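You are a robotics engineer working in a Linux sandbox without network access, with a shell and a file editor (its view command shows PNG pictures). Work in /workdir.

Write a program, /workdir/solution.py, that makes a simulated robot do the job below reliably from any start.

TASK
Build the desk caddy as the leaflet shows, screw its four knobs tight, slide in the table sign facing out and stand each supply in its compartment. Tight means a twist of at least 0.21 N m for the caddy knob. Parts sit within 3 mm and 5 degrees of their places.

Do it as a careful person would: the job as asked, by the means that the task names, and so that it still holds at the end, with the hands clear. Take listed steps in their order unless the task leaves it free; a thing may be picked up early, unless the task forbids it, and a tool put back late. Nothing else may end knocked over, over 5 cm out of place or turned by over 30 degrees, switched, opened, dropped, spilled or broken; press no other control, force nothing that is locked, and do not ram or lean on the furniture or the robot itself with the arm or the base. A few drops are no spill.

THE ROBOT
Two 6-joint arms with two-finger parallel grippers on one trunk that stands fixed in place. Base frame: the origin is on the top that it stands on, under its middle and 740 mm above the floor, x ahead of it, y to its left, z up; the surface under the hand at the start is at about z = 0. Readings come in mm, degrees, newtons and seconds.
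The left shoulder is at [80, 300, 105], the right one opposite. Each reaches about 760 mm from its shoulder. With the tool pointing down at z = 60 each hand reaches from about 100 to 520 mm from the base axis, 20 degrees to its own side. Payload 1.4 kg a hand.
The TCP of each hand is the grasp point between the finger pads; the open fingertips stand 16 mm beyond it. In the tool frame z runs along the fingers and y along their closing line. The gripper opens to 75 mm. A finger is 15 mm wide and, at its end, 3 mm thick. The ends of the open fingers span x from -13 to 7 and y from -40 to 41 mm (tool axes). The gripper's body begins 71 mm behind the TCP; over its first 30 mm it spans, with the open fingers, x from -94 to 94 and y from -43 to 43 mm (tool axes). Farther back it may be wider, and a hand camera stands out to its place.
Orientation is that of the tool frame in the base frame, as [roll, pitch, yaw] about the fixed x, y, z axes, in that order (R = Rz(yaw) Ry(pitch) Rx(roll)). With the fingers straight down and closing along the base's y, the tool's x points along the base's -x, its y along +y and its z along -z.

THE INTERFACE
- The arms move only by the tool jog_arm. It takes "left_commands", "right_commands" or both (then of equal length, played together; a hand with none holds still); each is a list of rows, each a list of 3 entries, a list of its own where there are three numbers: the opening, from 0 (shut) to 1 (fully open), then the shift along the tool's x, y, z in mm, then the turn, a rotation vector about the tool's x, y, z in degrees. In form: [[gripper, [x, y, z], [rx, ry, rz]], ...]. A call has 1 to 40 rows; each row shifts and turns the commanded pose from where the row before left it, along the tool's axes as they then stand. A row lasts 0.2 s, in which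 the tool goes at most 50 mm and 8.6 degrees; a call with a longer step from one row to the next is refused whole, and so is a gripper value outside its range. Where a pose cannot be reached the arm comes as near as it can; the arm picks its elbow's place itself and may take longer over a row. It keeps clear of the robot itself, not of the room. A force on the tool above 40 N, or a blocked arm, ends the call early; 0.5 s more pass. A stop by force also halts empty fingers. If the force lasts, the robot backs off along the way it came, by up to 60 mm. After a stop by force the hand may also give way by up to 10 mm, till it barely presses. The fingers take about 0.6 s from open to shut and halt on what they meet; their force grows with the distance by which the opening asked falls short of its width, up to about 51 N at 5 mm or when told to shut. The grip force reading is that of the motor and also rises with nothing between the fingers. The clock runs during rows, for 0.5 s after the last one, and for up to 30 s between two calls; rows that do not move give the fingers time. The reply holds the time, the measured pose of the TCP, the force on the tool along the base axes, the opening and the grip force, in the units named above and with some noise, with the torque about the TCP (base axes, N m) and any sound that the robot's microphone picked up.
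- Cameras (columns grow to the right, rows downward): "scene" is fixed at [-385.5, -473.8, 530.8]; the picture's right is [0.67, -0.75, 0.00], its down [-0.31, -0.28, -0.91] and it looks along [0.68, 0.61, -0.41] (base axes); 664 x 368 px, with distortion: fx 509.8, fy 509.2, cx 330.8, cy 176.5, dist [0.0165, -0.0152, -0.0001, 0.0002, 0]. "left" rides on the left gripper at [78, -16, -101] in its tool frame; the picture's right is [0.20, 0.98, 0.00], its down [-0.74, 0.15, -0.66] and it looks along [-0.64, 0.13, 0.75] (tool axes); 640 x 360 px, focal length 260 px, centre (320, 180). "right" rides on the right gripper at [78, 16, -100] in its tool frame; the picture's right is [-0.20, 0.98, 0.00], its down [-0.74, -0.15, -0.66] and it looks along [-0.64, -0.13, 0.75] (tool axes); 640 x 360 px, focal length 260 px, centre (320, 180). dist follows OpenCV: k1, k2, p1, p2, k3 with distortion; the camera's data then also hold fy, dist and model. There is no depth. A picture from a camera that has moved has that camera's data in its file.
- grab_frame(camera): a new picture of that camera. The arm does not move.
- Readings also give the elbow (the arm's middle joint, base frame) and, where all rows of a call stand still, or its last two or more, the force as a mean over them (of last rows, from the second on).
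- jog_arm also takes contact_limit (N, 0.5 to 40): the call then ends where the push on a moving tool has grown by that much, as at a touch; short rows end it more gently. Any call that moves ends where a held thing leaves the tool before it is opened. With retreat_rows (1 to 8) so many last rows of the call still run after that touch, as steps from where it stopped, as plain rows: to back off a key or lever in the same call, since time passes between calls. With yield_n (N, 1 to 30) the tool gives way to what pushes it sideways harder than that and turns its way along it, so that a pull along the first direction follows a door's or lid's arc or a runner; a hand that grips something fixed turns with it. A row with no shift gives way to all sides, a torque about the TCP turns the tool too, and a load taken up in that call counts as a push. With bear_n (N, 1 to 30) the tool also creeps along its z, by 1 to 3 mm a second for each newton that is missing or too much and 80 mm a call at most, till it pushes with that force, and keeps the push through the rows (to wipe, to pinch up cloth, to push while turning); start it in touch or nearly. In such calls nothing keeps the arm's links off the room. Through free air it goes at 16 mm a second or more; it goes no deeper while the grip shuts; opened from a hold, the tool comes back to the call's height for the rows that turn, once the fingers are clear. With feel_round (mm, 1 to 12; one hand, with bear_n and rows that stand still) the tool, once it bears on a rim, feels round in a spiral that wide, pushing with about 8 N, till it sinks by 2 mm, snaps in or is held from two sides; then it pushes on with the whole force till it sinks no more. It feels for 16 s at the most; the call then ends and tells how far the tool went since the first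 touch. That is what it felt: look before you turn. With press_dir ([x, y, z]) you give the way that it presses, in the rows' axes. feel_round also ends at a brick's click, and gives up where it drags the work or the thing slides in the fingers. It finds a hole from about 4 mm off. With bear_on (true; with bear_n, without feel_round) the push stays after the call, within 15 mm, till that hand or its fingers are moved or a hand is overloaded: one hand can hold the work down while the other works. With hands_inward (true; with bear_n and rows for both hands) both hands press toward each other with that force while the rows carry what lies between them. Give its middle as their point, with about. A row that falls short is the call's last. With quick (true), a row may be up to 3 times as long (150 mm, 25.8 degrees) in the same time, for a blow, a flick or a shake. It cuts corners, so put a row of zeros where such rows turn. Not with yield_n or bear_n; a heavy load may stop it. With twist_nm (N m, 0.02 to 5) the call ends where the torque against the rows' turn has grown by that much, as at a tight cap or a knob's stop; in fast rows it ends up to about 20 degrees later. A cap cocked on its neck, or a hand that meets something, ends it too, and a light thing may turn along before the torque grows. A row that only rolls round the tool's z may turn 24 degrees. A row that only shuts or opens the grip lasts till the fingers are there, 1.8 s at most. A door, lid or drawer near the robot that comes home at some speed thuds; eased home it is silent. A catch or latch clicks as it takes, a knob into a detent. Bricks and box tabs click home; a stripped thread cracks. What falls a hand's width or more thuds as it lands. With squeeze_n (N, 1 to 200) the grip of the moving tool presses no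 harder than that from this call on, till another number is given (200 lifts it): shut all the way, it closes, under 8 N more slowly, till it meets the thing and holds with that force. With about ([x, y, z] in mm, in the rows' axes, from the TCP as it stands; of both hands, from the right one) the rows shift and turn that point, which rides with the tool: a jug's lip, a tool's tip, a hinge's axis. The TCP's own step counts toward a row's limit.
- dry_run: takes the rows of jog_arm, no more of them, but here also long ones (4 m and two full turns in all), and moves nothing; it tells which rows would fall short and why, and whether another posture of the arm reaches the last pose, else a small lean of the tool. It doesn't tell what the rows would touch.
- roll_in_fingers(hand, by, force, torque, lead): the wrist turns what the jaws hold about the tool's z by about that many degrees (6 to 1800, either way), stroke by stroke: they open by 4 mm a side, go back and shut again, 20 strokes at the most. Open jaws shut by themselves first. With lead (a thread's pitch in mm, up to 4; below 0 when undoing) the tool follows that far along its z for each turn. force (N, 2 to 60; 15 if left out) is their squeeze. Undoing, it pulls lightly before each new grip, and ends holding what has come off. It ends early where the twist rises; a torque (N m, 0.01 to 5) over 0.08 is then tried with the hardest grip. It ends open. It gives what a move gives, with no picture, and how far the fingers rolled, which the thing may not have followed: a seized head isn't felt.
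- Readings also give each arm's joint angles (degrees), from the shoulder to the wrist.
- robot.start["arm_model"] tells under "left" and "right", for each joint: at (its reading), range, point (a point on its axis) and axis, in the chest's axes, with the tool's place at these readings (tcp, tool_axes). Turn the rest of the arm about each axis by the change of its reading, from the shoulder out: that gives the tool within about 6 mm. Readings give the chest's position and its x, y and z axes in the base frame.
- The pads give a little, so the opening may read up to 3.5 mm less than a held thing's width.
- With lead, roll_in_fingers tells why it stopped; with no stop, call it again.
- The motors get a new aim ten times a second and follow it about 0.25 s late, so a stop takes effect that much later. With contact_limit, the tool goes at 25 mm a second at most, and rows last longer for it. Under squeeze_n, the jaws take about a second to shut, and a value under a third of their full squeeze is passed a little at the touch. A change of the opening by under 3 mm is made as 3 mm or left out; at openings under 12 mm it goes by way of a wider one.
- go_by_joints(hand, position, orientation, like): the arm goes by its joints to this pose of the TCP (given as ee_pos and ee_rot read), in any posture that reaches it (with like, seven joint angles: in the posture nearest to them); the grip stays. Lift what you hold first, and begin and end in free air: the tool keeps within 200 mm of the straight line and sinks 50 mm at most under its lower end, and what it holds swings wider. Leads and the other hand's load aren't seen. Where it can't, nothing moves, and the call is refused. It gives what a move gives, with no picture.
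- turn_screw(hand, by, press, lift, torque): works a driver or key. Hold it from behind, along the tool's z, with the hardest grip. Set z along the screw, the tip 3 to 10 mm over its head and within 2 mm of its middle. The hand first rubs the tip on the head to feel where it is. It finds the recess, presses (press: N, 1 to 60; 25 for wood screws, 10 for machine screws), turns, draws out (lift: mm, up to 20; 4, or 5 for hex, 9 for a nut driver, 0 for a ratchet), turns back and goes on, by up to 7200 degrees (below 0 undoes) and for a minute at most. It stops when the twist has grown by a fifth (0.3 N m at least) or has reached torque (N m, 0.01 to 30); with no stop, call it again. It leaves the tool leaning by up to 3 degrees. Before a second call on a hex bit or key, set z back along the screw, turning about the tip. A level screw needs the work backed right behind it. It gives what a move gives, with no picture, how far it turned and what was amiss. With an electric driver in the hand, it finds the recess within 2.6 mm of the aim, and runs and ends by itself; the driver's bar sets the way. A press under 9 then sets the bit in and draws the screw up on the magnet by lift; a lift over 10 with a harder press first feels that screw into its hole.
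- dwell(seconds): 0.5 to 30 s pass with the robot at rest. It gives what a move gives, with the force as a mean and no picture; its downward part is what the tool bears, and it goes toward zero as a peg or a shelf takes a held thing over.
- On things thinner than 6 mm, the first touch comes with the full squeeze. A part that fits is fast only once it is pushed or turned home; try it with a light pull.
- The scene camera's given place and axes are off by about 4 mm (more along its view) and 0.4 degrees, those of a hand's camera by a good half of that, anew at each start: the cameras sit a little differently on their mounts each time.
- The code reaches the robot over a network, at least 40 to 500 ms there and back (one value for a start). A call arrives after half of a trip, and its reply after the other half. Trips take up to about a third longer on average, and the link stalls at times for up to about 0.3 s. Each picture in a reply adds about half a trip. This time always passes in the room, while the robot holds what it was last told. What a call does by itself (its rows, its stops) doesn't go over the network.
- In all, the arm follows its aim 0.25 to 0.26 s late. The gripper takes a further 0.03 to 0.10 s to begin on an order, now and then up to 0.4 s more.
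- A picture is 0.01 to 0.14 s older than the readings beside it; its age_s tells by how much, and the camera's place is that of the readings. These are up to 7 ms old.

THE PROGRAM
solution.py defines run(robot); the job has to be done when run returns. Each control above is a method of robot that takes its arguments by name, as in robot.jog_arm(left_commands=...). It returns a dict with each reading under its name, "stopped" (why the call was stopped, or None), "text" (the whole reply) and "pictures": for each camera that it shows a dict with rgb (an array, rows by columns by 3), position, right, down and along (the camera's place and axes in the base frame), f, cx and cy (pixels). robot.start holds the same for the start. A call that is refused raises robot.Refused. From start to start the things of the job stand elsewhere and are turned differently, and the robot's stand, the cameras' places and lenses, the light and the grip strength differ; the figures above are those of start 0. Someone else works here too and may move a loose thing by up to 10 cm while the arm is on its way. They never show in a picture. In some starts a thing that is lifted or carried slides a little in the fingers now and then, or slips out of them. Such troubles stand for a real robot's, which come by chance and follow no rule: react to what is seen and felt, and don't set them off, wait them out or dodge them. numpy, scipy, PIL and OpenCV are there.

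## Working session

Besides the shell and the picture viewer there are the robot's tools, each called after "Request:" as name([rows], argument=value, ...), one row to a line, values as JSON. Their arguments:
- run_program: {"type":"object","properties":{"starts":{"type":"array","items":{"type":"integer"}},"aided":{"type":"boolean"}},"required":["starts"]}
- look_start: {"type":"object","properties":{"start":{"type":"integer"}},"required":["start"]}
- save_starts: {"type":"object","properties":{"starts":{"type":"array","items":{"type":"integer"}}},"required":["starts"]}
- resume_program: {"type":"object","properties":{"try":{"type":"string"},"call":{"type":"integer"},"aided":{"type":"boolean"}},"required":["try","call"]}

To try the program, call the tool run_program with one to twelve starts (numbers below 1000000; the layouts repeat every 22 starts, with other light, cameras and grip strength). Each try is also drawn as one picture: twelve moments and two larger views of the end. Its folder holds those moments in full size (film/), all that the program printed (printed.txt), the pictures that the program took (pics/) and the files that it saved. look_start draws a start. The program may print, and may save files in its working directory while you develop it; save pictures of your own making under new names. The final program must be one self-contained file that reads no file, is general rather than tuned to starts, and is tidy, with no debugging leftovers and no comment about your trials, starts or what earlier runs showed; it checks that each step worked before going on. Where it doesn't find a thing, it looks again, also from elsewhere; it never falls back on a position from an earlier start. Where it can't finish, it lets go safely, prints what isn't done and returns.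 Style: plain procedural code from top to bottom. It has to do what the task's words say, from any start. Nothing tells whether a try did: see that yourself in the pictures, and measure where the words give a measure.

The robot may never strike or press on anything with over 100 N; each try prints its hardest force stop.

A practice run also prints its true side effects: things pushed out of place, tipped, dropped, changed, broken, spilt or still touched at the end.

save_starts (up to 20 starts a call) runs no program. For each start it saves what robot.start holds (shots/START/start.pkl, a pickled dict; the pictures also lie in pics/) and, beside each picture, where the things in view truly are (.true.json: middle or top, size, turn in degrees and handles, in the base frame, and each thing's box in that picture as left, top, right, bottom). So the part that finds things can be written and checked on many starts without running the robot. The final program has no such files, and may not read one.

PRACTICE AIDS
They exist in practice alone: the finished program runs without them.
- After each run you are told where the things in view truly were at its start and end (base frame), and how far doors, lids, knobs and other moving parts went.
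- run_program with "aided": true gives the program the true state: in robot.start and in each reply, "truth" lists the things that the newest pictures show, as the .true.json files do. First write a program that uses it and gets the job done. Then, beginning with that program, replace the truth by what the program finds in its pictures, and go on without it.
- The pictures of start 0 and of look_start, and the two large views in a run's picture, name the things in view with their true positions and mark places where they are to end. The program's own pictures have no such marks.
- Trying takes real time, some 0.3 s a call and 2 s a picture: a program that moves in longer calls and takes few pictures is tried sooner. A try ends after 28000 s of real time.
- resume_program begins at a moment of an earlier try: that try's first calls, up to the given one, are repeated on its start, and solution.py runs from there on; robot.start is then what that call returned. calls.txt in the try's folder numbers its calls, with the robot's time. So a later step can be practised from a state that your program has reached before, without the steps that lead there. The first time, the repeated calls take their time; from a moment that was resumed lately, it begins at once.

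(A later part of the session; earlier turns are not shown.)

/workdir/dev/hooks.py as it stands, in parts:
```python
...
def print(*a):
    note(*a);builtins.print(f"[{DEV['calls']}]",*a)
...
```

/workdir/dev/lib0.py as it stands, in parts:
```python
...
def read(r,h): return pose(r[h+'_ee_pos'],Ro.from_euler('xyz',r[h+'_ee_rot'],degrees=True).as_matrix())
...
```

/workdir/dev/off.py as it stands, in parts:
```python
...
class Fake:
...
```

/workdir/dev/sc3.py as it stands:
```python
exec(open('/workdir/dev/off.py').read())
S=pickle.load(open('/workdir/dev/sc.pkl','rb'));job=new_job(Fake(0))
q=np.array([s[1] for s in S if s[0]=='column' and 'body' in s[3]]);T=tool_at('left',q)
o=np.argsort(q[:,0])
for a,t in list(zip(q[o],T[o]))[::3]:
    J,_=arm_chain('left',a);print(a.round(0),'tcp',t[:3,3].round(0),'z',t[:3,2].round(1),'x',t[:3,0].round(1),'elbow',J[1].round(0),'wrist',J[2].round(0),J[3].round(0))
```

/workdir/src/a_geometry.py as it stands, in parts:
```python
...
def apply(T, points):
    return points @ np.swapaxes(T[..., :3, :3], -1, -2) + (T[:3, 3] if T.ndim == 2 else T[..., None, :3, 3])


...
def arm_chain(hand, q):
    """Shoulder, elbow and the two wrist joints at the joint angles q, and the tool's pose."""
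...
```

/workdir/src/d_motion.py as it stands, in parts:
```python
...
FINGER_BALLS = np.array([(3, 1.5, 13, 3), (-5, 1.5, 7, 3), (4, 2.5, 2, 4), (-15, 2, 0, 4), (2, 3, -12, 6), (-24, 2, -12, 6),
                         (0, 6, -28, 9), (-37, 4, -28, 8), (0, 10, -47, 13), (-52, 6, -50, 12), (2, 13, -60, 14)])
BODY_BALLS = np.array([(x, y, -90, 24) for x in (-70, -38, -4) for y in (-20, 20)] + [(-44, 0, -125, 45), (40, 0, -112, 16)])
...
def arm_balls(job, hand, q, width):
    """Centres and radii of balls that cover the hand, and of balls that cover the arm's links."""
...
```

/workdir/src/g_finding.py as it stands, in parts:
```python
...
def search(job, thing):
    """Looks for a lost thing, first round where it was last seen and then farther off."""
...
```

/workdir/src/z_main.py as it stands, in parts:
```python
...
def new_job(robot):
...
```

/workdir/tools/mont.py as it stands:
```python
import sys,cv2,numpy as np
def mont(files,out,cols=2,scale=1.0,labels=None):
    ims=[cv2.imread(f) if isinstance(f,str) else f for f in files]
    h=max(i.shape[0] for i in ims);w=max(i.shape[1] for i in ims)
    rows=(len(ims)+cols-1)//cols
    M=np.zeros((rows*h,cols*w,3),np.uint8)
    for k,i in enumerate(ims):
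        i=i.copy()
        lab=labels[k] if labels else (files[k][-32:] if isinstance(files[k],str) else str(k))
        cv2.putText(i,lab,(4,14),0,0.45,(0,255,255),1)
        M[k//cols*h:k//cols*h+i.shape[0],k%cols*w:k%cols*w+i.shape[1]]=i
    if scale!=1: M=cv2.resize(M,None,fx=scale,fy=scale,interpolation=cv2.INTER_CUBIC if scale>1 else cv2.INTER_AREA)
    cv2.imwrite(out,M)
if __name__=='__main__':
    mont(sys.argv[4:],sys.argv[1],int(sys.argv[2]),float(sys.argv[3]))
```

```bash
cd /workdir && cat dev/off.py | head -60; python3 dev/sc3.py | cut -c1-200 | head -40; cat dev/sc1.py dev/sc2.py | head -60
```

```text
import glob,sys,pickle
sys.path.insert(0,'/workdir/tools')
from mont import mont
for f in sorted(glob.glob('/workdir/src/*.py')): exec(compile(open(f).read(),f,'exec'))
np.set_printoptions(precision=2,suppress=True,linewidth=190)
def note(*a): print(*[round(float(x),2) if isinstance(x,(float,np.floating)) else x for x in a])
def checkpoint(*a): pass
def rundir(r): return sorted(glob.glob(f'/workdir/runs/{r}*'))[0]
def log(r): return pickle.load(open(rundir(r)+'/log.pkl','rb'))
def ck(r,c): return pickle.load(open(rundir(r)+f'/ck_{c}.pkl','rb'))
def toview(d):
    rgb=cv2.imdecode(d['png'],1);v=dict(rgb=rgb,like=colour_maps(rgb,d.get('tint',USUAL_TINT)),focal=d['f'],centre=d['c'],camera=d['camera'],hand=d['hand'],joints=d['joints'],tool=d['tool'],fingers=finger_model(d['width']),things=d['things'],width=d['width'])
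    v['free']=d['free'] if 'free' in d else open_view(dict(mount={d['hand']:inv(d['tool'])@d['camera']},held={d['hand']:None}),d['hand'],d['width']);return v
def views(r,calls=None): return {l[1]:toview(l[2]) for l in log(r) if l[0]=='view' and (calls is None or l[1] in calls)}
def draw(view,bodies=(),s=2,crop=None,gamma=.8):
    im=cv2.resize(np.clip(255*(view['rgb']/255)**gamma,0,255).astype(np.uint8)[...,::-1],None,fx=s,fy=s,interpolation=cv2.INTER_CUBIC)
    for n,b in enumerate(bodies):
        E=visible_edges(view,[b]+[c for c in bodies if c is not b]) if len(b['model']['points']) else None
        for p,N in zip((project(view,apply(b['pose'],E['points']))+.5)*s-.5,E['normals']):
            t=np.array([N[1],-N[0]])*s*.4;cv2.line(im,tuple(np.round((p-t)*8).astype(int)),tuple(np.round((p+t)*8).astype(int)),(255,0,255),1,cv2.LINE_AA,3)
    im=im[::-1,::-1].copy()
    if crop: x,y,a,b=crop;im=im[max(0,int((y-b)*s)):int((y+b)*s),max(0,int((x-a)*s)):int((x+a)*s)].copy()
    return im
def classes(view):
    pal=np.array([[120,160,120],[120,190,230],[30,70,140],[0,0,255],[0,255,255],[0,255,0],[255,0,0],[200,200,0],[255,255,255],[0,140,255],[255,0,160],[60,60,60],[0,0,0]],float)
    M=view['like'].astype(float);return (pal[M.argmax(0)]*M.max(0)[...,None]).astype(np.uint8)[::-1,::-1].copy()
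class Fake:
    def __init__(s,n): s.start=pickle.load(open(f'/workdir/shots/{n}/start.pkl','rb'))
def pfit(builder,p0,cases,rounds=4,prior=2.0,leeway=(3,3,3,2,2,2)):
    """cases: [view,pose,other bodies]; fits the builder's parameters and every pose"""
    from scipy.spatial import cKDTree
    p=np.array(p0,float);n=len(p)
    for it in range(rounds):
        M=builder(*p);P=[builder(*(p+.1*e)) for e in np.eye(n)];H=np.eye(n)/prior**2;g=(np.array(p0)-p)/prior**2;res=[]
        for c in cases:
            v=c[0];b=dict(model=M,pose=c[1]);B=[b]+c[2];fit(v,B,leeway,stages=ROUGH_TO_FINE[(0 if it==0 else 3):]);c[1]=b['pose']
            E=visible_edges(v,B);px=project(v,apply(b['pose'],E['points']));sh,cl=match_by_contrast(v,px,E,2.5 if it<rounds-2 else 1.5)
            w=cl/(1+(sh/.7)**2);J=[]
            def allpts(m):
                eye=apply(inv(b['pose']),v['camera'][:3,3]);pts=[m['points']];ds=[m['directions']]
                for x,y,r,z0,z1,_ in m['cylinders']:
                    dx,dy=eye[:2]-(x,y)
                    if np.hypot(dx,dy)>1.2*r and z1-z0>=2:
                        hs=spaced(z0,z1,m['step'])[:,None]*[0,0,1]
                        for a in np.arctan2(dy,dx)+np.arccos(r/np.hypot(dx,dy))*np.array([1,-1]): pts.append([x+r*np.cos(a),y+r*np.sin(a),0]+hs);ds.append(np.tile([0,0,1.],(len(hs),1)))
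                return np.vstack(pts),np.vstack(ds)
            A,D=allpts(M);d0=D[cKDTree(A).query(E['points'])[1]]
            for m in P:
                A2,D2=allpts(m);k=cKDTree(np.c_[A2,10*D2]).query(np.c_[E['points'],10*d0])[1];dl=A2[k]-E['points'];dl-=(dl*(d0+D2[k])/2).sum(1)[:,None]*(d0+D2[k])/2;dl[np.linalg.norm(dl,axis=1)>.3]=0
                J.append(((project(v,apply(b['pose'],E['points']+dl))-px)*E['normals']).sum(1)/.1)
            for e in np.eye(6): J.append(((project(v,apply(nudge(b['pose'],.01*e),E['points']))-px)*E['normals']).sum(1)/.01)
            J=np.array(J).T;A_=J.T@(J*w[:,None])*4;A_[n:,n:]+=np.diag(1/np.square(leeway));b_=J.T@(w*sh)*4
            K=A_[:n,n:]@np.linalg.inv(A_[n:,n:]);H+=A_[:n,:n]-K@A_[n:,:n];g+=b_[:n]-K@b_[n:];res.append(np.sqrt((w*sh**2).sum()/w.sum()))
        p=p+np.linalg.solve(H,g);print(p,'sd',np.sqrt(np.diag(np.linalg.inv(H))),'rms',np.mean(res).round(2))
    return p
def th(v,n): return next(t for t in v['things'] if t['name']==n)
def fing(v): return dict(model=v['fingers'],pose=v['tool'])
import json
def old_survey(r):
    job=pickle.load(open(sorted(glob.glob(rundir(r)+'/ck_*.pkl'))[0],'rb'));V=[]
[ 73.  41.  70.  48.  39. -63.] tcp [ 107. -211.   72.] z [-0.7 -0.4 -0.6] x [ 0.5  0.3 -0.8] elbow [117. 115. 304.] wrist [ 191. -125.  273.] [ 199. -151.  204.]
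[ 75.  47.  66.  42.  57. -50.] tcp [ 138. -230.   22.] z [-0.4 -0.5 -0.8] x [ 0.5  0.6 -0.6] elbow [115.  95. 286.] wrist [ 180. -145.  245.] [ 188. -175.  177.]
[ 76.  47.  60.  41.  56. -42.] tcp [ 127. -258.   62.] z [-0.4 -0.6 -0.7] x [ 0.4  0.5 -0.7] elbow [111.  93. 285.] wrist [ 172. -151.  272.] [ 182. -189.  210.]
[ 78.  41.  73.  42.  71. -36.] tcp [ 133. -202.   27.] z [-0.2 -0.4 -0.9] x [ 0.4  0.8 -0.5] elbow [ 99. 110. 304.] wrist [ 148. -133.  261.] [ 154. -163.  193.]
[ 79.  35.  81.  33.  74. -26.] tcp [ 129. -200.   39.] z [-0.2 -0.5 -0.8] x [ 0.3  0.8 -0.6] elbow [ 93. 131. 321.] wrist [ 140. -111.  265.] [ 147. -147.  201.]
[ 79.  52.  61.  27. 118.  29.] tcp [ 229. -275.   30.] z [ 0.6 -0.5 -0.7] x [-0.5  0.4 -0.7] elbow [102.  77. 269.] wrist [ 148. -168.  231.] [ 157. -215.  174.]
[ 80.  36.  82.  56.  78. 116.] tcp [  68. -168.   26.] z [-0.2 -0.1 -1. ] x [-0.8 -0.6  0.2] elbow [ 90. 126. 317.] wrist [ 132. -114.  251.] [ 133. -121.  178.]
[ 82.  34.  80.  39.  80. -20.] tcp [ 115. -184.   46.] z [-0.1 -0.5 -0.9] x [ 0.2  0.9 -0.5] elbow [ 84. 135. 324.] wrist [ 120. -110.  279.] [ 125. -144.  213.]
[ 82.  41.  80.   7. 121.  22.] tcp [ 210. -272.   58.] z [ 0.6 -0.6 -0.5] x [-0.4  0.4 -0.9] elbow [ 86. 108. 304.] wrist [ 118. -131.  228.] [ 126. -189.  183.]
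[83. 30. 92. 12. 93.  3.] tcp [ 135. -228.   55.] z [ 0.2 -0.7 -0.7] x [-0.1  0.7 -0.7] elbow [ 79. 150. 334.] wrist [110. -88. 254.] [ 117. -140.  202.]
[ 83.  42.  70.  69.  93. 104.] tcp [  82. -156.   22.] z [ 0.  0. -1.] x [-0.9 -0.4 -0. ] elbow [ 85. 104. 300.] wrist [ 116. -144.  264.] [ 116. -143.  190.]
[ 83.  31.  88.  33.  78. -21.] tcp [  97. -179.   37.] z [-0.2 -0.5 -0.9] x [ 0.3  0.8 -0.5] elbow [ 79. 145. 331.] wrist [107. -97. 267.] [ 112. -132.  202.]
[ 83.  40.  77.  37. 111.  36.] tcp [ 154. -201.   20.] z [ 0.4 -0.4 -0.8] x [-0.6  0.6 -0.6] elbow [ 82. 112. 308.] wrist [ 110. -132.  249.] [ 114. -164.  183.]
[ 84.  22. 122. -22.  92.   2.] tcp [ 118. -186.   19.] z [ 0.1 -0.8 -0.5] x [-0.1  0.5 -0.8] elbow [ 73. 181. 350.] wrist [ 93.  -9. 186.] [100. -71. 146.]
[ 85.  32.  85.  44.  69. -47.] tcp [  74. -154.   28.] z [-0.3 -0.3 -0.9] x [ 0.6  0.6 -0.5] elbow [ 75. 139. 328.] wrist [  98. -104.  266.] [ 101. -128.  196.]
[ 85.  53.  49.  67. 113.  61.] tcp [ 134. -207.   33.] z [ 0.4 -0.2 -0.9] x [-0.8  0.3 -0.4] elbow [ 81.  71. 265.] wrist [ 104. -180.  275.] [ 105. -196.  202.]
[  85.   44.   69.   68.   88. -102.] tcp [ 136. -155.   16.] z [-0.  0. -1.] x [ 1.  -0.1 -0. ] elbow [ 77.  98. 295.] wrist [  98. -151.  258.] [  98. -150.  184.]
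[ 86.  16. 115.   3.  66. -21.] tcp [  41. -159.   53.] z [-0.4 -0.7 -0.6] x [ 0.3  0.6 -0.8] elbow [ 67. 207. 359.] wrist [ 84. -17. 244.] [ 88. -70. 193.]
[ 86.  32.  91.  30.  80. -18.] tcp [  77. -171.   16.] z [-0.1 -0.5 -0.9] x [ 0.2  0.8 -0.5] elbow [ 71. 141. 329.] wrist [ 86. -97. 248.] [  89. -131.  183.]
[ 87.  35.  85.  37. 114.  42.] tcp [ 129. -177.   24.] z [ 0.4 -0.3 -0.8] x [-0.6  0.5 -0.6] elbow [ 70. 130. 322.] wrist [  85. -112.  255.] [  86. -143.  187.]
[ 88.  32.  80.  51.  68. -50.] tcp [  45. -155.   54.] z [-0.4 -0.3 -0.9] x [ 0.7  0.5 -0.5] elbow [ 65. 139. 328.] wrist [  74. -110.  292.] [  75. -132.  221.]
[ 89.  32.  86.  41.  65. -48.] tcp [  26. -162.   35.] z [-0.4 -0.3 -0.8] x [ 0.7  0.5 -0.5] elbow [ 62. 142. 330.] wrist [  66. -103.  268.] [  67. -130.  199.]
[  90.   40.   75.   64.   91. -113.] tcp [ 107. -157.   15.] z [ 0. -0. -1.] x [ 0.9 -0.4  0. ] elbow [ 62. 109. 306.] wrist [  64. -138.  255.] [  64. -139.  181.]
[ 90.  44.  63.  74.  81. -96.] tcp [  76. -155.   37.] z [-0.2  0.  -1. ] x [ 1.  -0.1 -0.2] elbow [ 60.  98. 296.] wrist [  59. -154.  282.] [  59. -153.  208.]
[ 90.  29.  94.  18. 125.  35.] tcp [ 131. -201.   57.] z [ 0.6 -0.5 -0.6] x [-0.5  0.4 -0.8] elbow [ 59. 153. 336.] wrist [ 57. -86. 254.] [  57. -133.  197.]
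[ 93.  42.  68.  71.  91. -99.] tcp [  81. -157.   39.] z [ 0. -0. -1.] x [ 1.  -0.2  0. ] elbow [ 48. 105. 302.] wrist [  34. -146.  278.] [  34. -146.  204.]
[  96.   35.   83.   53.  115. -110.] tcp [ 117. -171.   52.] z [ 0.4 -0.2 -0.9] x [ 0.8 -0.4  0.4] elbow [ 42. 128. 320.] wrist [  16. -115.  255.] [  15. -126.  182.]
[ 99.  27.  94.  25. 115.  33.] tcp [  37. -181.   44.] z [ 0.3 -0.6 -0.8] x [-0.4  0.6 -0.7] elbow [ 39. 160. 339.] wrist [  3. -77. 261.] [  -3. -117.  199.]
[102.  33.  95.  34. 145.  69.] tcp [  79. -155.   21.] z [ 0.8 -0.3 -0.5] x [-0.5  0.2 -0.8] elbow [ 26. 138. 325.] wrist [-21. -86. 220.] [ -26. -108.  150.]
exec(open('/workdir/dev/off.py').read())
import re,collections
D=pickle.load(open('/workdir/runs/033_start0/dry.pkl','rb'))
job=new_job(Fake(0));S=[]
print(collections.Counter((k,(re.search(r'\(row \d+: ([^;]*)',t) or [0,'ok'])[1]) for k,Q,t in D))
for k,Q,t in D:
    m=re.search(r'\(row (\d+): ([^;]*); short by (\S+) mm',t)
    if m and int(m[1])>=17 and 'meet' in m[2]: n=int(m[1]);S.append((k,Q[n-1],Q[n],m[2],float(m[3])))
pickle.dump(S,open('/workdir/dev/sc.pkl','wb'))
for k in ('column','mast'):
    ok=np.array([Q[-1] for kk,Q,t in D if kk==k and 'every row' in t]).reshape(-1,6)
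    B=COLUMN_BALLS[:4] if k=='column' else MAST_BALLS
    for what in ('body','other arm'):
        q=np.array([s[1] for s in S if s[0]==k and what in s[3]]).reshape(-1,6)
        if not len(q): continue
        (c,r),(l,lr)=arm_balls(job,'left',q,47);C=np.concatenate([c,l],-2);R=np.r_[r,lr]
        d=np.linalg.norm(C[:,:,None]-B[:,:3],axis=-1)-R[:,None]-B[:,3];i=d.min(2).argmin(1);j=d.min(1).argmin(1);g=d.min((1,2))
        print(k,what,len(q),'gap pct',np.percentile(g,[0,10,50,90,100]))
        for b in np.unique(i): print('   ball',b,(i==b).sum(),np.percentile(g[i==b],[0,50,100]),collections.Counter(j[i==b].tolist()).most_common(4))
    print('ok',len(ok))
exec(open('/workdir/dev/off.py').read())
import re
D=pickle.load(open('/workdir/runs/033_start0/dry.pkl','rb'));job=new_job(Fake(0))
free=[];B={'body':[],'other':[]}
for k,Q,t in D:
    m=re.search(r'\(row (\d+): ([^;]*); short by (\S+) mm',t);n=int(m[1]) if m else len(Q)
    if n>=17: free+=list(Q[14:n])
    if m and n>=17: B['body' if 'body' in m[2] else 'other'].append(Q[n])
free=np.array(free);(c,r),(l,lr)=arm_balls(job,'left',free,47)
# carve free space: top views at several heights
ims=[]
for z in (10,40,70,100,130,170,220,280):
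    im=np.full((520,300,3),255,np.uint8)
    C=c.reshape(-1,3);R=np.tile(r,len(c));m=np.abs(C[:,2]-z)<R
    for p,rr in zip(C[m],np.sqrt(R[m]**2-(C[m,2]-z)**2)): cv2.circle(im,(int(p[0]+120),int(140-p[1])),int(rr),(180,180,180),-1)
    cv2.circle(im,(180,440),42,(0,0,255),1)
    for b in MAST_BALLS:
        if abs(b[2]-z)<b[3]: cv2.circle(im,(int(b[0]+120),140),int(np.sqrt(b[3]**2-(b[2]-z)**2)),(255,0,0),1)
    cv2.putText(im,f'z={z}',(5,20),0,.6,0,1);im[:,-1]=0;ims.append(im)
cv2.imwrite('/workdir/v/v1.png',np.vstack([np.hstack(ims[:4]),np.hstack(ims[4:])]))
```

View /workdir/start0/pics/000_scene.png

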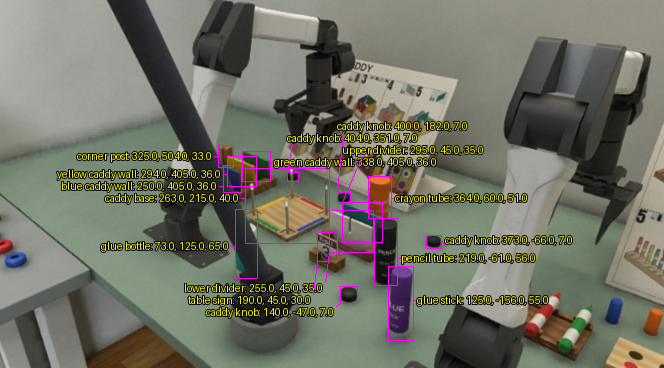

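```bash
cd /workdir && cat > dev/sc4.py <<'E'
exec(open('/workdir/dev/off.py').read())
import re
D=pickle.load(open('/workdir/runs/033_start0/dry.pkl','rb'));job=new_job(Fake(0))
F=[];B=[];O=[]
for k,Q,t in D:
    if k!='column': continue
    m=re.search(r'\(row (\d+): ([^;]*); short by (\S+) mm',t);n=int(m[1]) if m else len(Q)
    if n>=17: F+=list(Q[14:n])
    if m and n>=17: (B if 'body' in m[2] else O).append((Q[n-1]+Q[n])/2)
F,B,O=map(np.array,(F,B,O));print(len(F),len(B),len(O))
print([t for k,Q,t in D if k=='column' and 'body' in t][0])
import collections
print(collections.Counter((re.search(r'\(row (\d+): ([^;]*)',t) or [0,0,'ok']).__getitem__(1) for k,Q,t in D if k=='column'))
def pts(q):
    J,T=arm_chain('left',q);return dict(tcp=T[:,:3,3],wrist=J[3],w2=J[2],body=apply(T,np.array([[-44,0,-95.]]))[:,0],mid=apply(T,np.array([[0,0,-50.]]))[:,0],cam=apply(T,np.array([[78,-16,-101.]]))[:,0])
ims=[]
for name in ('tcp','mid','body','wrist','cam'):
    im=np.full((600,600,3),255,np.uint8)
    for S,c in ((F,(190,190,190)),(B,(0,0,255)),(O,(255,0,0))):
        for p in pts(S)[name]: cv2.circle(im,(int((p[0]+50)*1.7),int(-p[1]*1.7)),2,c,-1)
    cv2.circle(im,(int(110*1.7),510),int(42*1.7),0,1);cv2.putText(im,name,(5,20),0,.7,0,1);im[:,-1]=0;ims.append(im)
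ims.append(im*0)
cv2.imwrite('/workdir/v/v1.png',cv2.resize(np.vstack([np.hstack(ims[:3]),np.hstack(ims[3:])]),None,fx=.7,fy=.7,interpolation=cv2.INTER_AREA))
E
python3 dev/sc4.py
```

```text
2243 87 82
left hand would fall short: row 13, 14, 15, 16, 17, 18, 19, 20, 21, 22, 23, 24, 25, 26, 27, 28, 29, 30, 31, 32, 33, 34, 35, 36, 37, 38, 39 (row 13: the arm would meet the robot's body; short by 57.0 mm and 7.0 degrees; no clear posture reaches the last pose from here)
Counter({'13': 34, '14': 25, '12': 25, '23': 18, '32': 13, '21': 11, '34': 11, '25': 10, '19': 10, '20': 9, '28': 9, '24': 8, '26': 8, '37': 7, '22': 7, '35': 7, '30': 6, '29': 6, '36': 6, '17': 5, '31': 5, '27': 3, '38': 3, '33': 3, '15': 3, '18': 2, '39': 2, '16': 2, 0: 1, '11': 1})
```

View /workdir/v/v1.png

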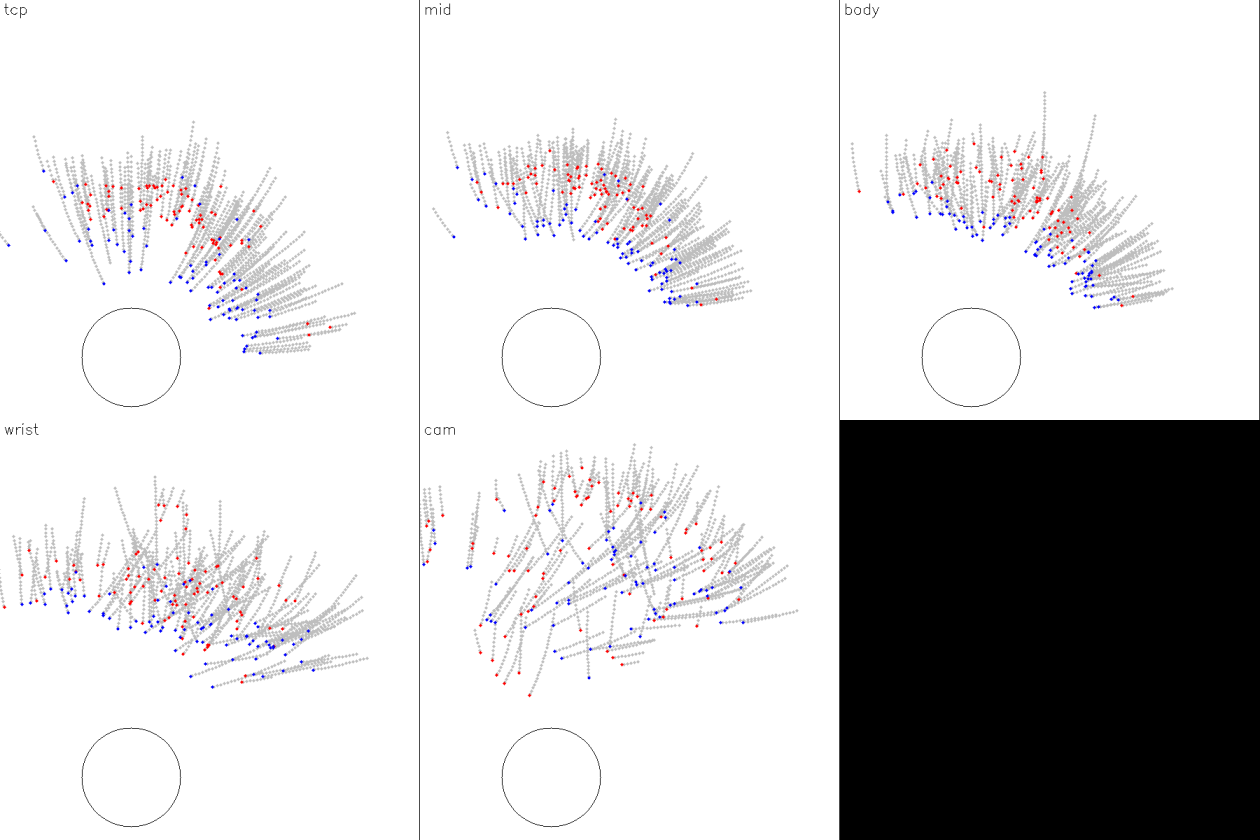

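```bash
cd /workdir && cat > dev/sc5.py <<'E'
exec(open('/workdir/dev/off.py').read())
import re
from scipy.optimize import minimize
D=pickle.load(open('/workdir/runs/033_start0/dry.pkl','rb'));job=new_job(Fake(0))
for kind,what,x0 in (('column','body',[60,-300,0,100,0]),('column','other',[60,-300,80,70,150]),('mast','body',[0,0,0,60,200])):
    F=[];B=[]
    for k,Q,t in D:
        if k!=kind: continue
        m=re.search(r'\(row (\d+): ([^;]*); short by (\S+) mm',t);n=int(m[1]) if m else len(Q)
        if n>=17: F+=[Q[n-1]]
        if m and n>=17 and what in m[2]: B.append((Q[n-1]+Q[n])/2)
    F,B=np.array(F),np.array(B)
    def balls(q):
        (c,r),(l,lr)=arm_balls(job,'left',q,47);return np.concatenate([c,l],-2),np.r_[r,lr]
    (cb,r),(cf,_)=balls(B),balls(F);n=len(r)
    group=np.r_[np.zeros(2*len(FINGER_BALLS),int),np.ones(len(BODY_BALLS),int),2,np.full(12,3)]
    def gap(x,c):
        z=np.clip(c[...,2],x[2],x[2]+abs(x[4]));ax=np.stack([x[0]+x[8]*z,x[1]+0*z,z],-1)
        return np.linalg.norm(c-ax,axis=-1)-r-x[3]-np.r_[0,x[5:8]][group]
    def res(x): return np.r_[gap(x,cb).min(1),np.minimum(gap(x,cf).min(1),0),x[5:8]/10,x[8]*10]
    x=least_squares(res,np.r_[x0,0,0,0,0.],loss='soft_l1',f_scale=4).x
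    print(kind,what,len(B),x,np.percentile(gap(x,cb).min(1),[0,5,25,50,75,95,100]),np.percentile(gap(x,cf).min(1),[0,5,25]),np.bincount(group[gap(x,cb).argmin(1)]))
E
python3 dev/sc5.py
```

```text
column body 87 [  45.49 -226.73   13.98   42.41  -21.43   -0.32  -13.89    0.      0.44] [-5.33 -2.93 -0.62  0.58  2.12  5.39  7.71] [-10.95  -2.82   1.22] [84  0  3]
column other 82 [ 145.49 -307.83  116.69   61.97  132.13   14.44  -18.52   -0.     -0.67] [-13.7   -5.49  -1.55   0.88   4.9   15.22  27.23] [-12.38  -3.44   1.77] [45 37]
mast body 114 [ 31.88   4.45  12.48  36.97 216.72   4.94 -17.49   6.69  -0.4 ] [-20.1   -7.12  -1.08   2.61   9.24  17.18  24.16] [-18.64  -6.37  -0.08] [43 62  4  5]
```

```bash
cd /workdir && cat > dev/sc6.py <<'E'
exec(open('/workdir/dev/off.py').read())
import re
D=pickle.load(open('/workdir/runs/033_start0/dry.pkl','rb'));job=new_job(Fake(0))
F=[];B=[]
for k,Q,t in D:
    if k!='column': continue
    m=re.search(r'\(row (\d+): ([^;]*); short by (\S+) mm',t);n=int(m[1]) if m else len(Q)
    if n>=17: F+=[Q[n-1]]
    if m and n>=17 and 'body' in m[2]: B.append((Q[n-1]+Q[n])/2)
F,B=np.array(F),np.array(B)
def balls(q):
    (c,r),(l,lr)=arm_balls(job,'left',q,47);return np.concatenate([c,l],-2),np.r_[r,lr]
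(cb,r),(cf,_)=balls(B),balls(F)
def box(x,c):
    d=np.maximum(np.array([x[0],-400,-50])-c,c-np.array([x[1],x[2],x[3]]));return np.linalg.norm(np.maximum(d,0),axis=-1)+np.minimum(d.max(-1),0)-r-x[4]
def cyl(x,c):
    d=np.stack([np.linalg.norm(c[...,:2]-x[:2],axis=-1)-x[2],c[...,2]-x[3]],-1);return np.linalg.norm(np.maximum(d,0),axis=-1)+np.minimum(d.max(-1),0)-r-x[4]
for gap,x0 in ((box,[-30,130,-200,20,20]),(box,[-30,100,-230,60,20]),(cyl,[60,-300,100,20,20.]),(cyl,[60,-260,60,20,20.])):
    def res(x): return np.r_[gap(x,cb).min(1),np.minimum(gap(x,cf).min(1),0)]
    x=least_squares(res,x0,loss='soft_l1',f_scale=4).x
    print(gap.__name__,x,np.percentile(gap(x,cb).min(1),[0,5,25,50,75,95,100]),np.percentile(gap(x,cf).min(1),[0,5,25]))
E
python3 dev/sc6.py; python3 - <<'E'
import json,glob
for n in range(22):
    T={}
    for f in glob.glob(f'/workdir/shots/{n}/pics/*.true.json'):
        d=json.load(open(f));d=d if isinstance(d,list) else d.get('things',d)
        for t in d:
            c=t.get('centre') or t.get('middle') or t.get('top')
            T[(t['name'],round(c[0]),round(c[1]))]=c
    out=[]
    import math
    for (name,x,y),c in T.items():
        dd=min(math.hypot(x-60,y-300),math.hypot(x-60,y+300))
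        if dd<150 or math.hypot(x,y)<130: out.append(f"{name.split()[-1]}({x},{y}) {dd:.0f}")
    print(n,out)
E
```

```text
box [ -30.     95.89 -194.42   65.01   -4.04] [-16.16  -8.46  -1.96   1.45   5.66   9.87  13.24] [-17.93  -4.84   1.74]
box [-70.16 187.15 -96.89 148.72 -96.01] [-19.59  -6.26  -1.59   1.51   4.99   9.42  11.71] [-18.11  -4.17   2.04]
cyl [  58.54 -231.73   43.7    57.94   -0.51] [-10.9   -4.04  -0.9    0.64   1.9    4.94   6.02] [-9.68 -1.48  1.29]
cyl [  58.54 -231.73   43.7    57.94   -0.51] [-10.9   -4.04  -0.9    0.64   1.9    4.94   6.02] [-9.68 -1.48  1.29]
0 []
1 ['sign(190,-355) 141', 'bottle(100,-418) 125']
2 ['knob(133,-218) 110']
3 ['tube(80,63) 238']
4 ['post(88,22) 279', 'post(191,295) 131', 'knob(109,-64) 241']
5 ['post(145,286) 86', 'post(155,411) 146', 'tube(122,-174) 140']
6 ['post(139,406) 132', 'wall(203,305) 143', 'stick(80,-67) 234']
7 ['sign(190,-305) 130', 'bottle(96,-442) 146', 'knob(126,-249) 83']
8 ['post(44,158) 143', 'sign(190,-255) 138']
9 ['sign(190,345) 138']
10 ['post(99,65) 238', 'sign(190,-255) 138']
11 ['bottle(120,9) 297']
12 ['post(23,122) 182', 'bottle(39,-157) 145']
13 ['tube(100,-169) 137']
14 ['post(61,-111) 189', 'sign(190,-305) 130']
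15 ['tube(37,-101) 200']
16 []
17 ['post(110,55) 250', 'post(143,250) 97', 'post(83,419) 121']
18 ['divider(205,295) 145', 'sign(140,295) 80', 'tube(147,199) 133', 'stick(-47,228) 129']
19 ['post(133,357) 93', 'tube(102,164) 142']
20 ['post(29,157) 146', 'divider(205,-305) 145', 'sign(140,-305) 80', 'tube(137,-394) 122']
21 ['post(16,443) 150', 'wall(203,305) 143', 'bottle(106,-74) 231']
```

```bash
cd /workdir && python3 dev/fr2.py | tail -n +2 | cut -c1-220; cat dev/t11.py
```

```text
032_start110 l 0 312 D [ 0.5 -0.1 -0.1  0.   0.1  0. ] F [0.31 0.19 0.52 0.57 0.3  0.36] [0.53 0.05 0.03] mad [0.17 0.16 0.17 0.17 0.11 0.2 ]
032_start110 l 5 105 D [ 1.1 -0.2  0.9  0.1 -0.1  0.4] F [ 0.22 -0.12  0.34 -0.1   0.32  0.26] [ 1.04 -0.25  0.06] mad [0.1  0.14 0.37 0.21 0.29 0.18]
032_start111 l 0 302 D [-1.4 -2.9 -0.9 -0.   0.1  0. ] F [0.24 0.15 0.71 0.44 0.53 0.3 ] [ 0.93  0.14 -0.03] mad [0.09 0.34 0.27 0.39 0.15 0.16]
032_start111 r 0 263 D [-0.5 -0.6 -0.1 -0.1  0.2  0.2] F [0.29 0.13 0.53 0.25 0.35 0.32] [ 0.76 -0.29 -0.34] mad [0.13 0.14 0.19 0.16 0.21 0.18]
032_start113 l 0 258 D [ 0.5  1.  -0.7  0.1 -0.  -0.1] F [ 0.28 -0.01  0.42  0.39  0.31  0.43] [ 0.93 -0.29  0.04] mad [0.13 0.24 0.17 0.13 0.15 0.18]
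032_start113 r 0 243 D [-0.6 -0.4  1.8  0.   0.1 -0.1] F [0.32 0.05 0.79 0.56 0.43 0.68] [ 0.7   0.12 -0.56] mad [0.13 0.36 0.33 0.45 0.1  0.25]
032_start120 l 0 171 D [-1.   0.5  0.5 -0.2  0.2 -0.2] F [0.35 0.51 0.55 0.54 0.82 0.52] [ 0.34 -0.47  0.31] mad [0.11 0.25 0.23 0.18 0.32 0.21]
032_start120 r 0 235 D [-0.  -0.2 -2.  -0.1 -0.1  0.1] F [0.24 0.01 0.53 0.56 0.44 0.29] [ 0.66  0.21 -0.31] mad [0.18 0.19 0.23 0.19 0.09 0.16]
032_start120 r 4 100 D [-2.7  0.4  2.1  0.3  0.3  0.3] F [ 0.52  0.43 -0.33  0.91  0.44  0.24] [ 0.61 -0.07  1.26] mad [0.1  0.17 0.25 0.21 0.07 0.25]
032_start123 r 0 150 D [ 0.4 -1.2 -1.5 -0.2 -0.   0.1] F [0.2  0.25 0.61 0.31 0.49 0.2 ] [-0.25  0.46 -0.22] mad [0.08 0.16 0.23 0.2  0.2  0.2 ]
032_start123 l 3 155 D [-6.4  0.   7.5 -0.9  0.7 -1.7] F [0.29 0.25 0.39 0.43 0.48 0.36] [ 0.58 -0.42 -0.17] mad [0.09 0.17 0.24 0.26 0.05 0.09]
028_start0 l 1 159 D [-1.8 -0.9 -1.  -0.  -0.1 -0.1] F [0.2  0.39 0.49 0.43 0.09 0.51] [ 0.14 -0.17  0.04] mad [0.16 0.11 0.22 0.18 0.14 0.36]
028_start0 l 3 104 D [-4.4 -2.  -0.3 -0.  -0.2 -0.5] F [0.15 0.18 0.71 0.51 0.37 0.57] [ 0.52  0.06 -0.65] mad [0.07 0.12 0.19 0.17 0.08 0.18]
028_start1 r 0 146 D [ 1.6  0.3  0.2  0.1 -0.  -0. ] F [0.08 0.51 0.63 0.37 0.3  0.27] [ 0.17 -0.28 -0.18] mad [0.09 0.19 0.23 0.22 0.1  0.3 ]
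028_start10 l 0 148 D [-1.5  1.   0.1  0.1  0.  -0.2] F [0.03 0.08 0.32 0.47 0.55 0.38] [0.78 0.39 0.06] mad [0.19 0.15 0.19 0.19 0.1  0.23]
028_start10 r 0 108 D [-0.5 -0.1 -0.1  0.   0.1  0. ] F [0.25 0.14 0.52 0.46 0.34 0.36] [ 0.69 -0.03 -0.13] mad [0.05 0.1  0.2  0.13 0.07 0.14]
028_start13 l 0 190 D [-0.3  1.8 -1.2  0.1  0.  -0.2] F [0.13 0.17 0.62 0.28 0.48 0.25] [ 0.64 -0.51 -0.05] mad [0.13 0.34 0.17 0.26 0.12 0.22]
028_start15 l 0 171 D [-2.   1.5 -2.4  0.2  0.1 -0.1] F [0.31 0.18 0.59 0.41 0.55 0.49] [ 0.51 -0.24 -0.02] mad [0.06 0.13 0.15 0.19 0.1  0.21]
028_start15 l 3 117 D [-3.  -2.4 -6.4  0.   0.2  0.3] F [1.28 0.92 0.69 0.47 0.37 1.49] [-1.76 -1.8   0.52] mad [0.16 0.08 0.16 0.24 0.   0.37]
028_start3 l 0 213 D [-1.3 -0.8 -0.4 -0.1  0.3  0.2] F [ 0.02 -0.07  0.23  0.18  0.2   0.37] [ 0.72  0.44 -0.1 ] mad [0.1  0.14 0.24 0.28 0.19 0.22]
exec(open('/workdir/dev/off.py').read())
import time
def note(*a): pass
Y0={1:5,2:5,7:55,14:55,20:55,8:105,10:105,12:105,16:155,4:205,5:205,13:205,15:205,17:205,6:305,21:305,0:405,3:405,11:405,19:405,18:655,9:705}
def layout(n):
    job=new_job(Fake(n));tr=[]
    for m in (n,n+22,n+44):
        if glob.glob(f'/workdir/shots/{m}'): tr+=true_things(m)
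    for r in glob.glob(f'/workdir/runs/025_start{n}'): tr+=run_truth(f'025_start{n}')
    u=[]
    for t in tr:
        if not any(t['name']==s['name'] and np.linalg.norm(np.subtract(t['centre'],s['centre']))<10 for s in u): u.append(t)
    dx=-50*(n in(18,20));y0=Y0[n];R={'red':(206,y0),'blue':(248,y0),'yellow':(292,y0),'green':(336,y0),'lower':(255,y0-360),'upper':(295,y0-360),'table':(190,y0-360)}
    for t in job['things']:
        key=t['name'].split()[0].replace('caddy','base');t['rest']=t.get('rests',[np.eye(4)])[0]
        if key in R: t.update(pose=upright(R[key][0]+dx,R[key][1],5,-90),state='loose');job['racks'].append(rack_of(t));continue
        c=[s for s in u if key in s['name'] and (key!='glue' or t['name'] in s['name'])]
        if c: u.remove(c[0]);t.update(pose=upright(*c[0]['centre'][:2],0,c[0]['yaw']),state='loose')
    y=np.arange(-1000,1061,10);job['far edge']=(y,np.where((y>y0-350)&(y<y0+70)|(y<y0-700),430+dx/2,630));job['back wall']=630;job['side edges']=(-900,y0+590)
    job['clutter']=KDTree([(x,y+s) for x in range(25,100,10) for y in range(-100,101,10) for s in(-300,300)]);job['floor']=OVER_CLUTTER
    for t in job['things']:
        if t['state']=='lost':
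            S=free_spots(job,t,50);S=S[np.argmin(np.abs(np.linalg.norm((S-job['caddy']['pose'])[:,:2,3],axis=1)-230))];t.update(pose=S,state='loose',made=1)
    if n in(9,18): job['hands']=['left']
    if n==5: job['far edge']=(y,np.where((y>y0-350)&(y<y0+30)|(y<y0-700),440,630))
    return job
for n in map(int,sys.argv[1].split(',')):
    job=layout(n);t0=time.time();out=[];c=job['caddy']
    for kinds in STEPS:
        names=[k['name'] for k in kinds]
        for it in range(14):
            left=[t for t in job['things'] if t['name'] in names and t['state']!='built']
            if not left: break
            try: action,(hand,thing,grasp,T)=choose(job,left)
            except RuntimeError as e: out.append(f'FAIL({e} {left[0]["pose"][:2,3]})');break
            if action is build:
                s=best_way(job,ways_to_take(job,[thing]))[0];out.append(f'{hand[0].upper()}{thing["name"].split()[0][:3]}{tilt_of(grasp):.0f}:{s:.1f}');thing.update(state='built',seat=T);c['model']=joined([(BASE,np.eye(4))]+[(t['model'],t['seat']) for t in job['things'] if t['state']=='built'])
            elif action is relay: out.append(f'RELAY({hand[0]} {thing["name"]} {thing["pose"][:2,3].round()} t{tilt_of(grasp):.0f} to {T[:2,3].round()})');thing['pose']=T
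            else: out.append(f'SLIDE({hand[0]} {offset(c["pose"],T)[[0,1,5]].round()})');c['pose']=T
    print(n,f'{time.time()-t0:.0f}s',' '.join(out),flush=True)
```

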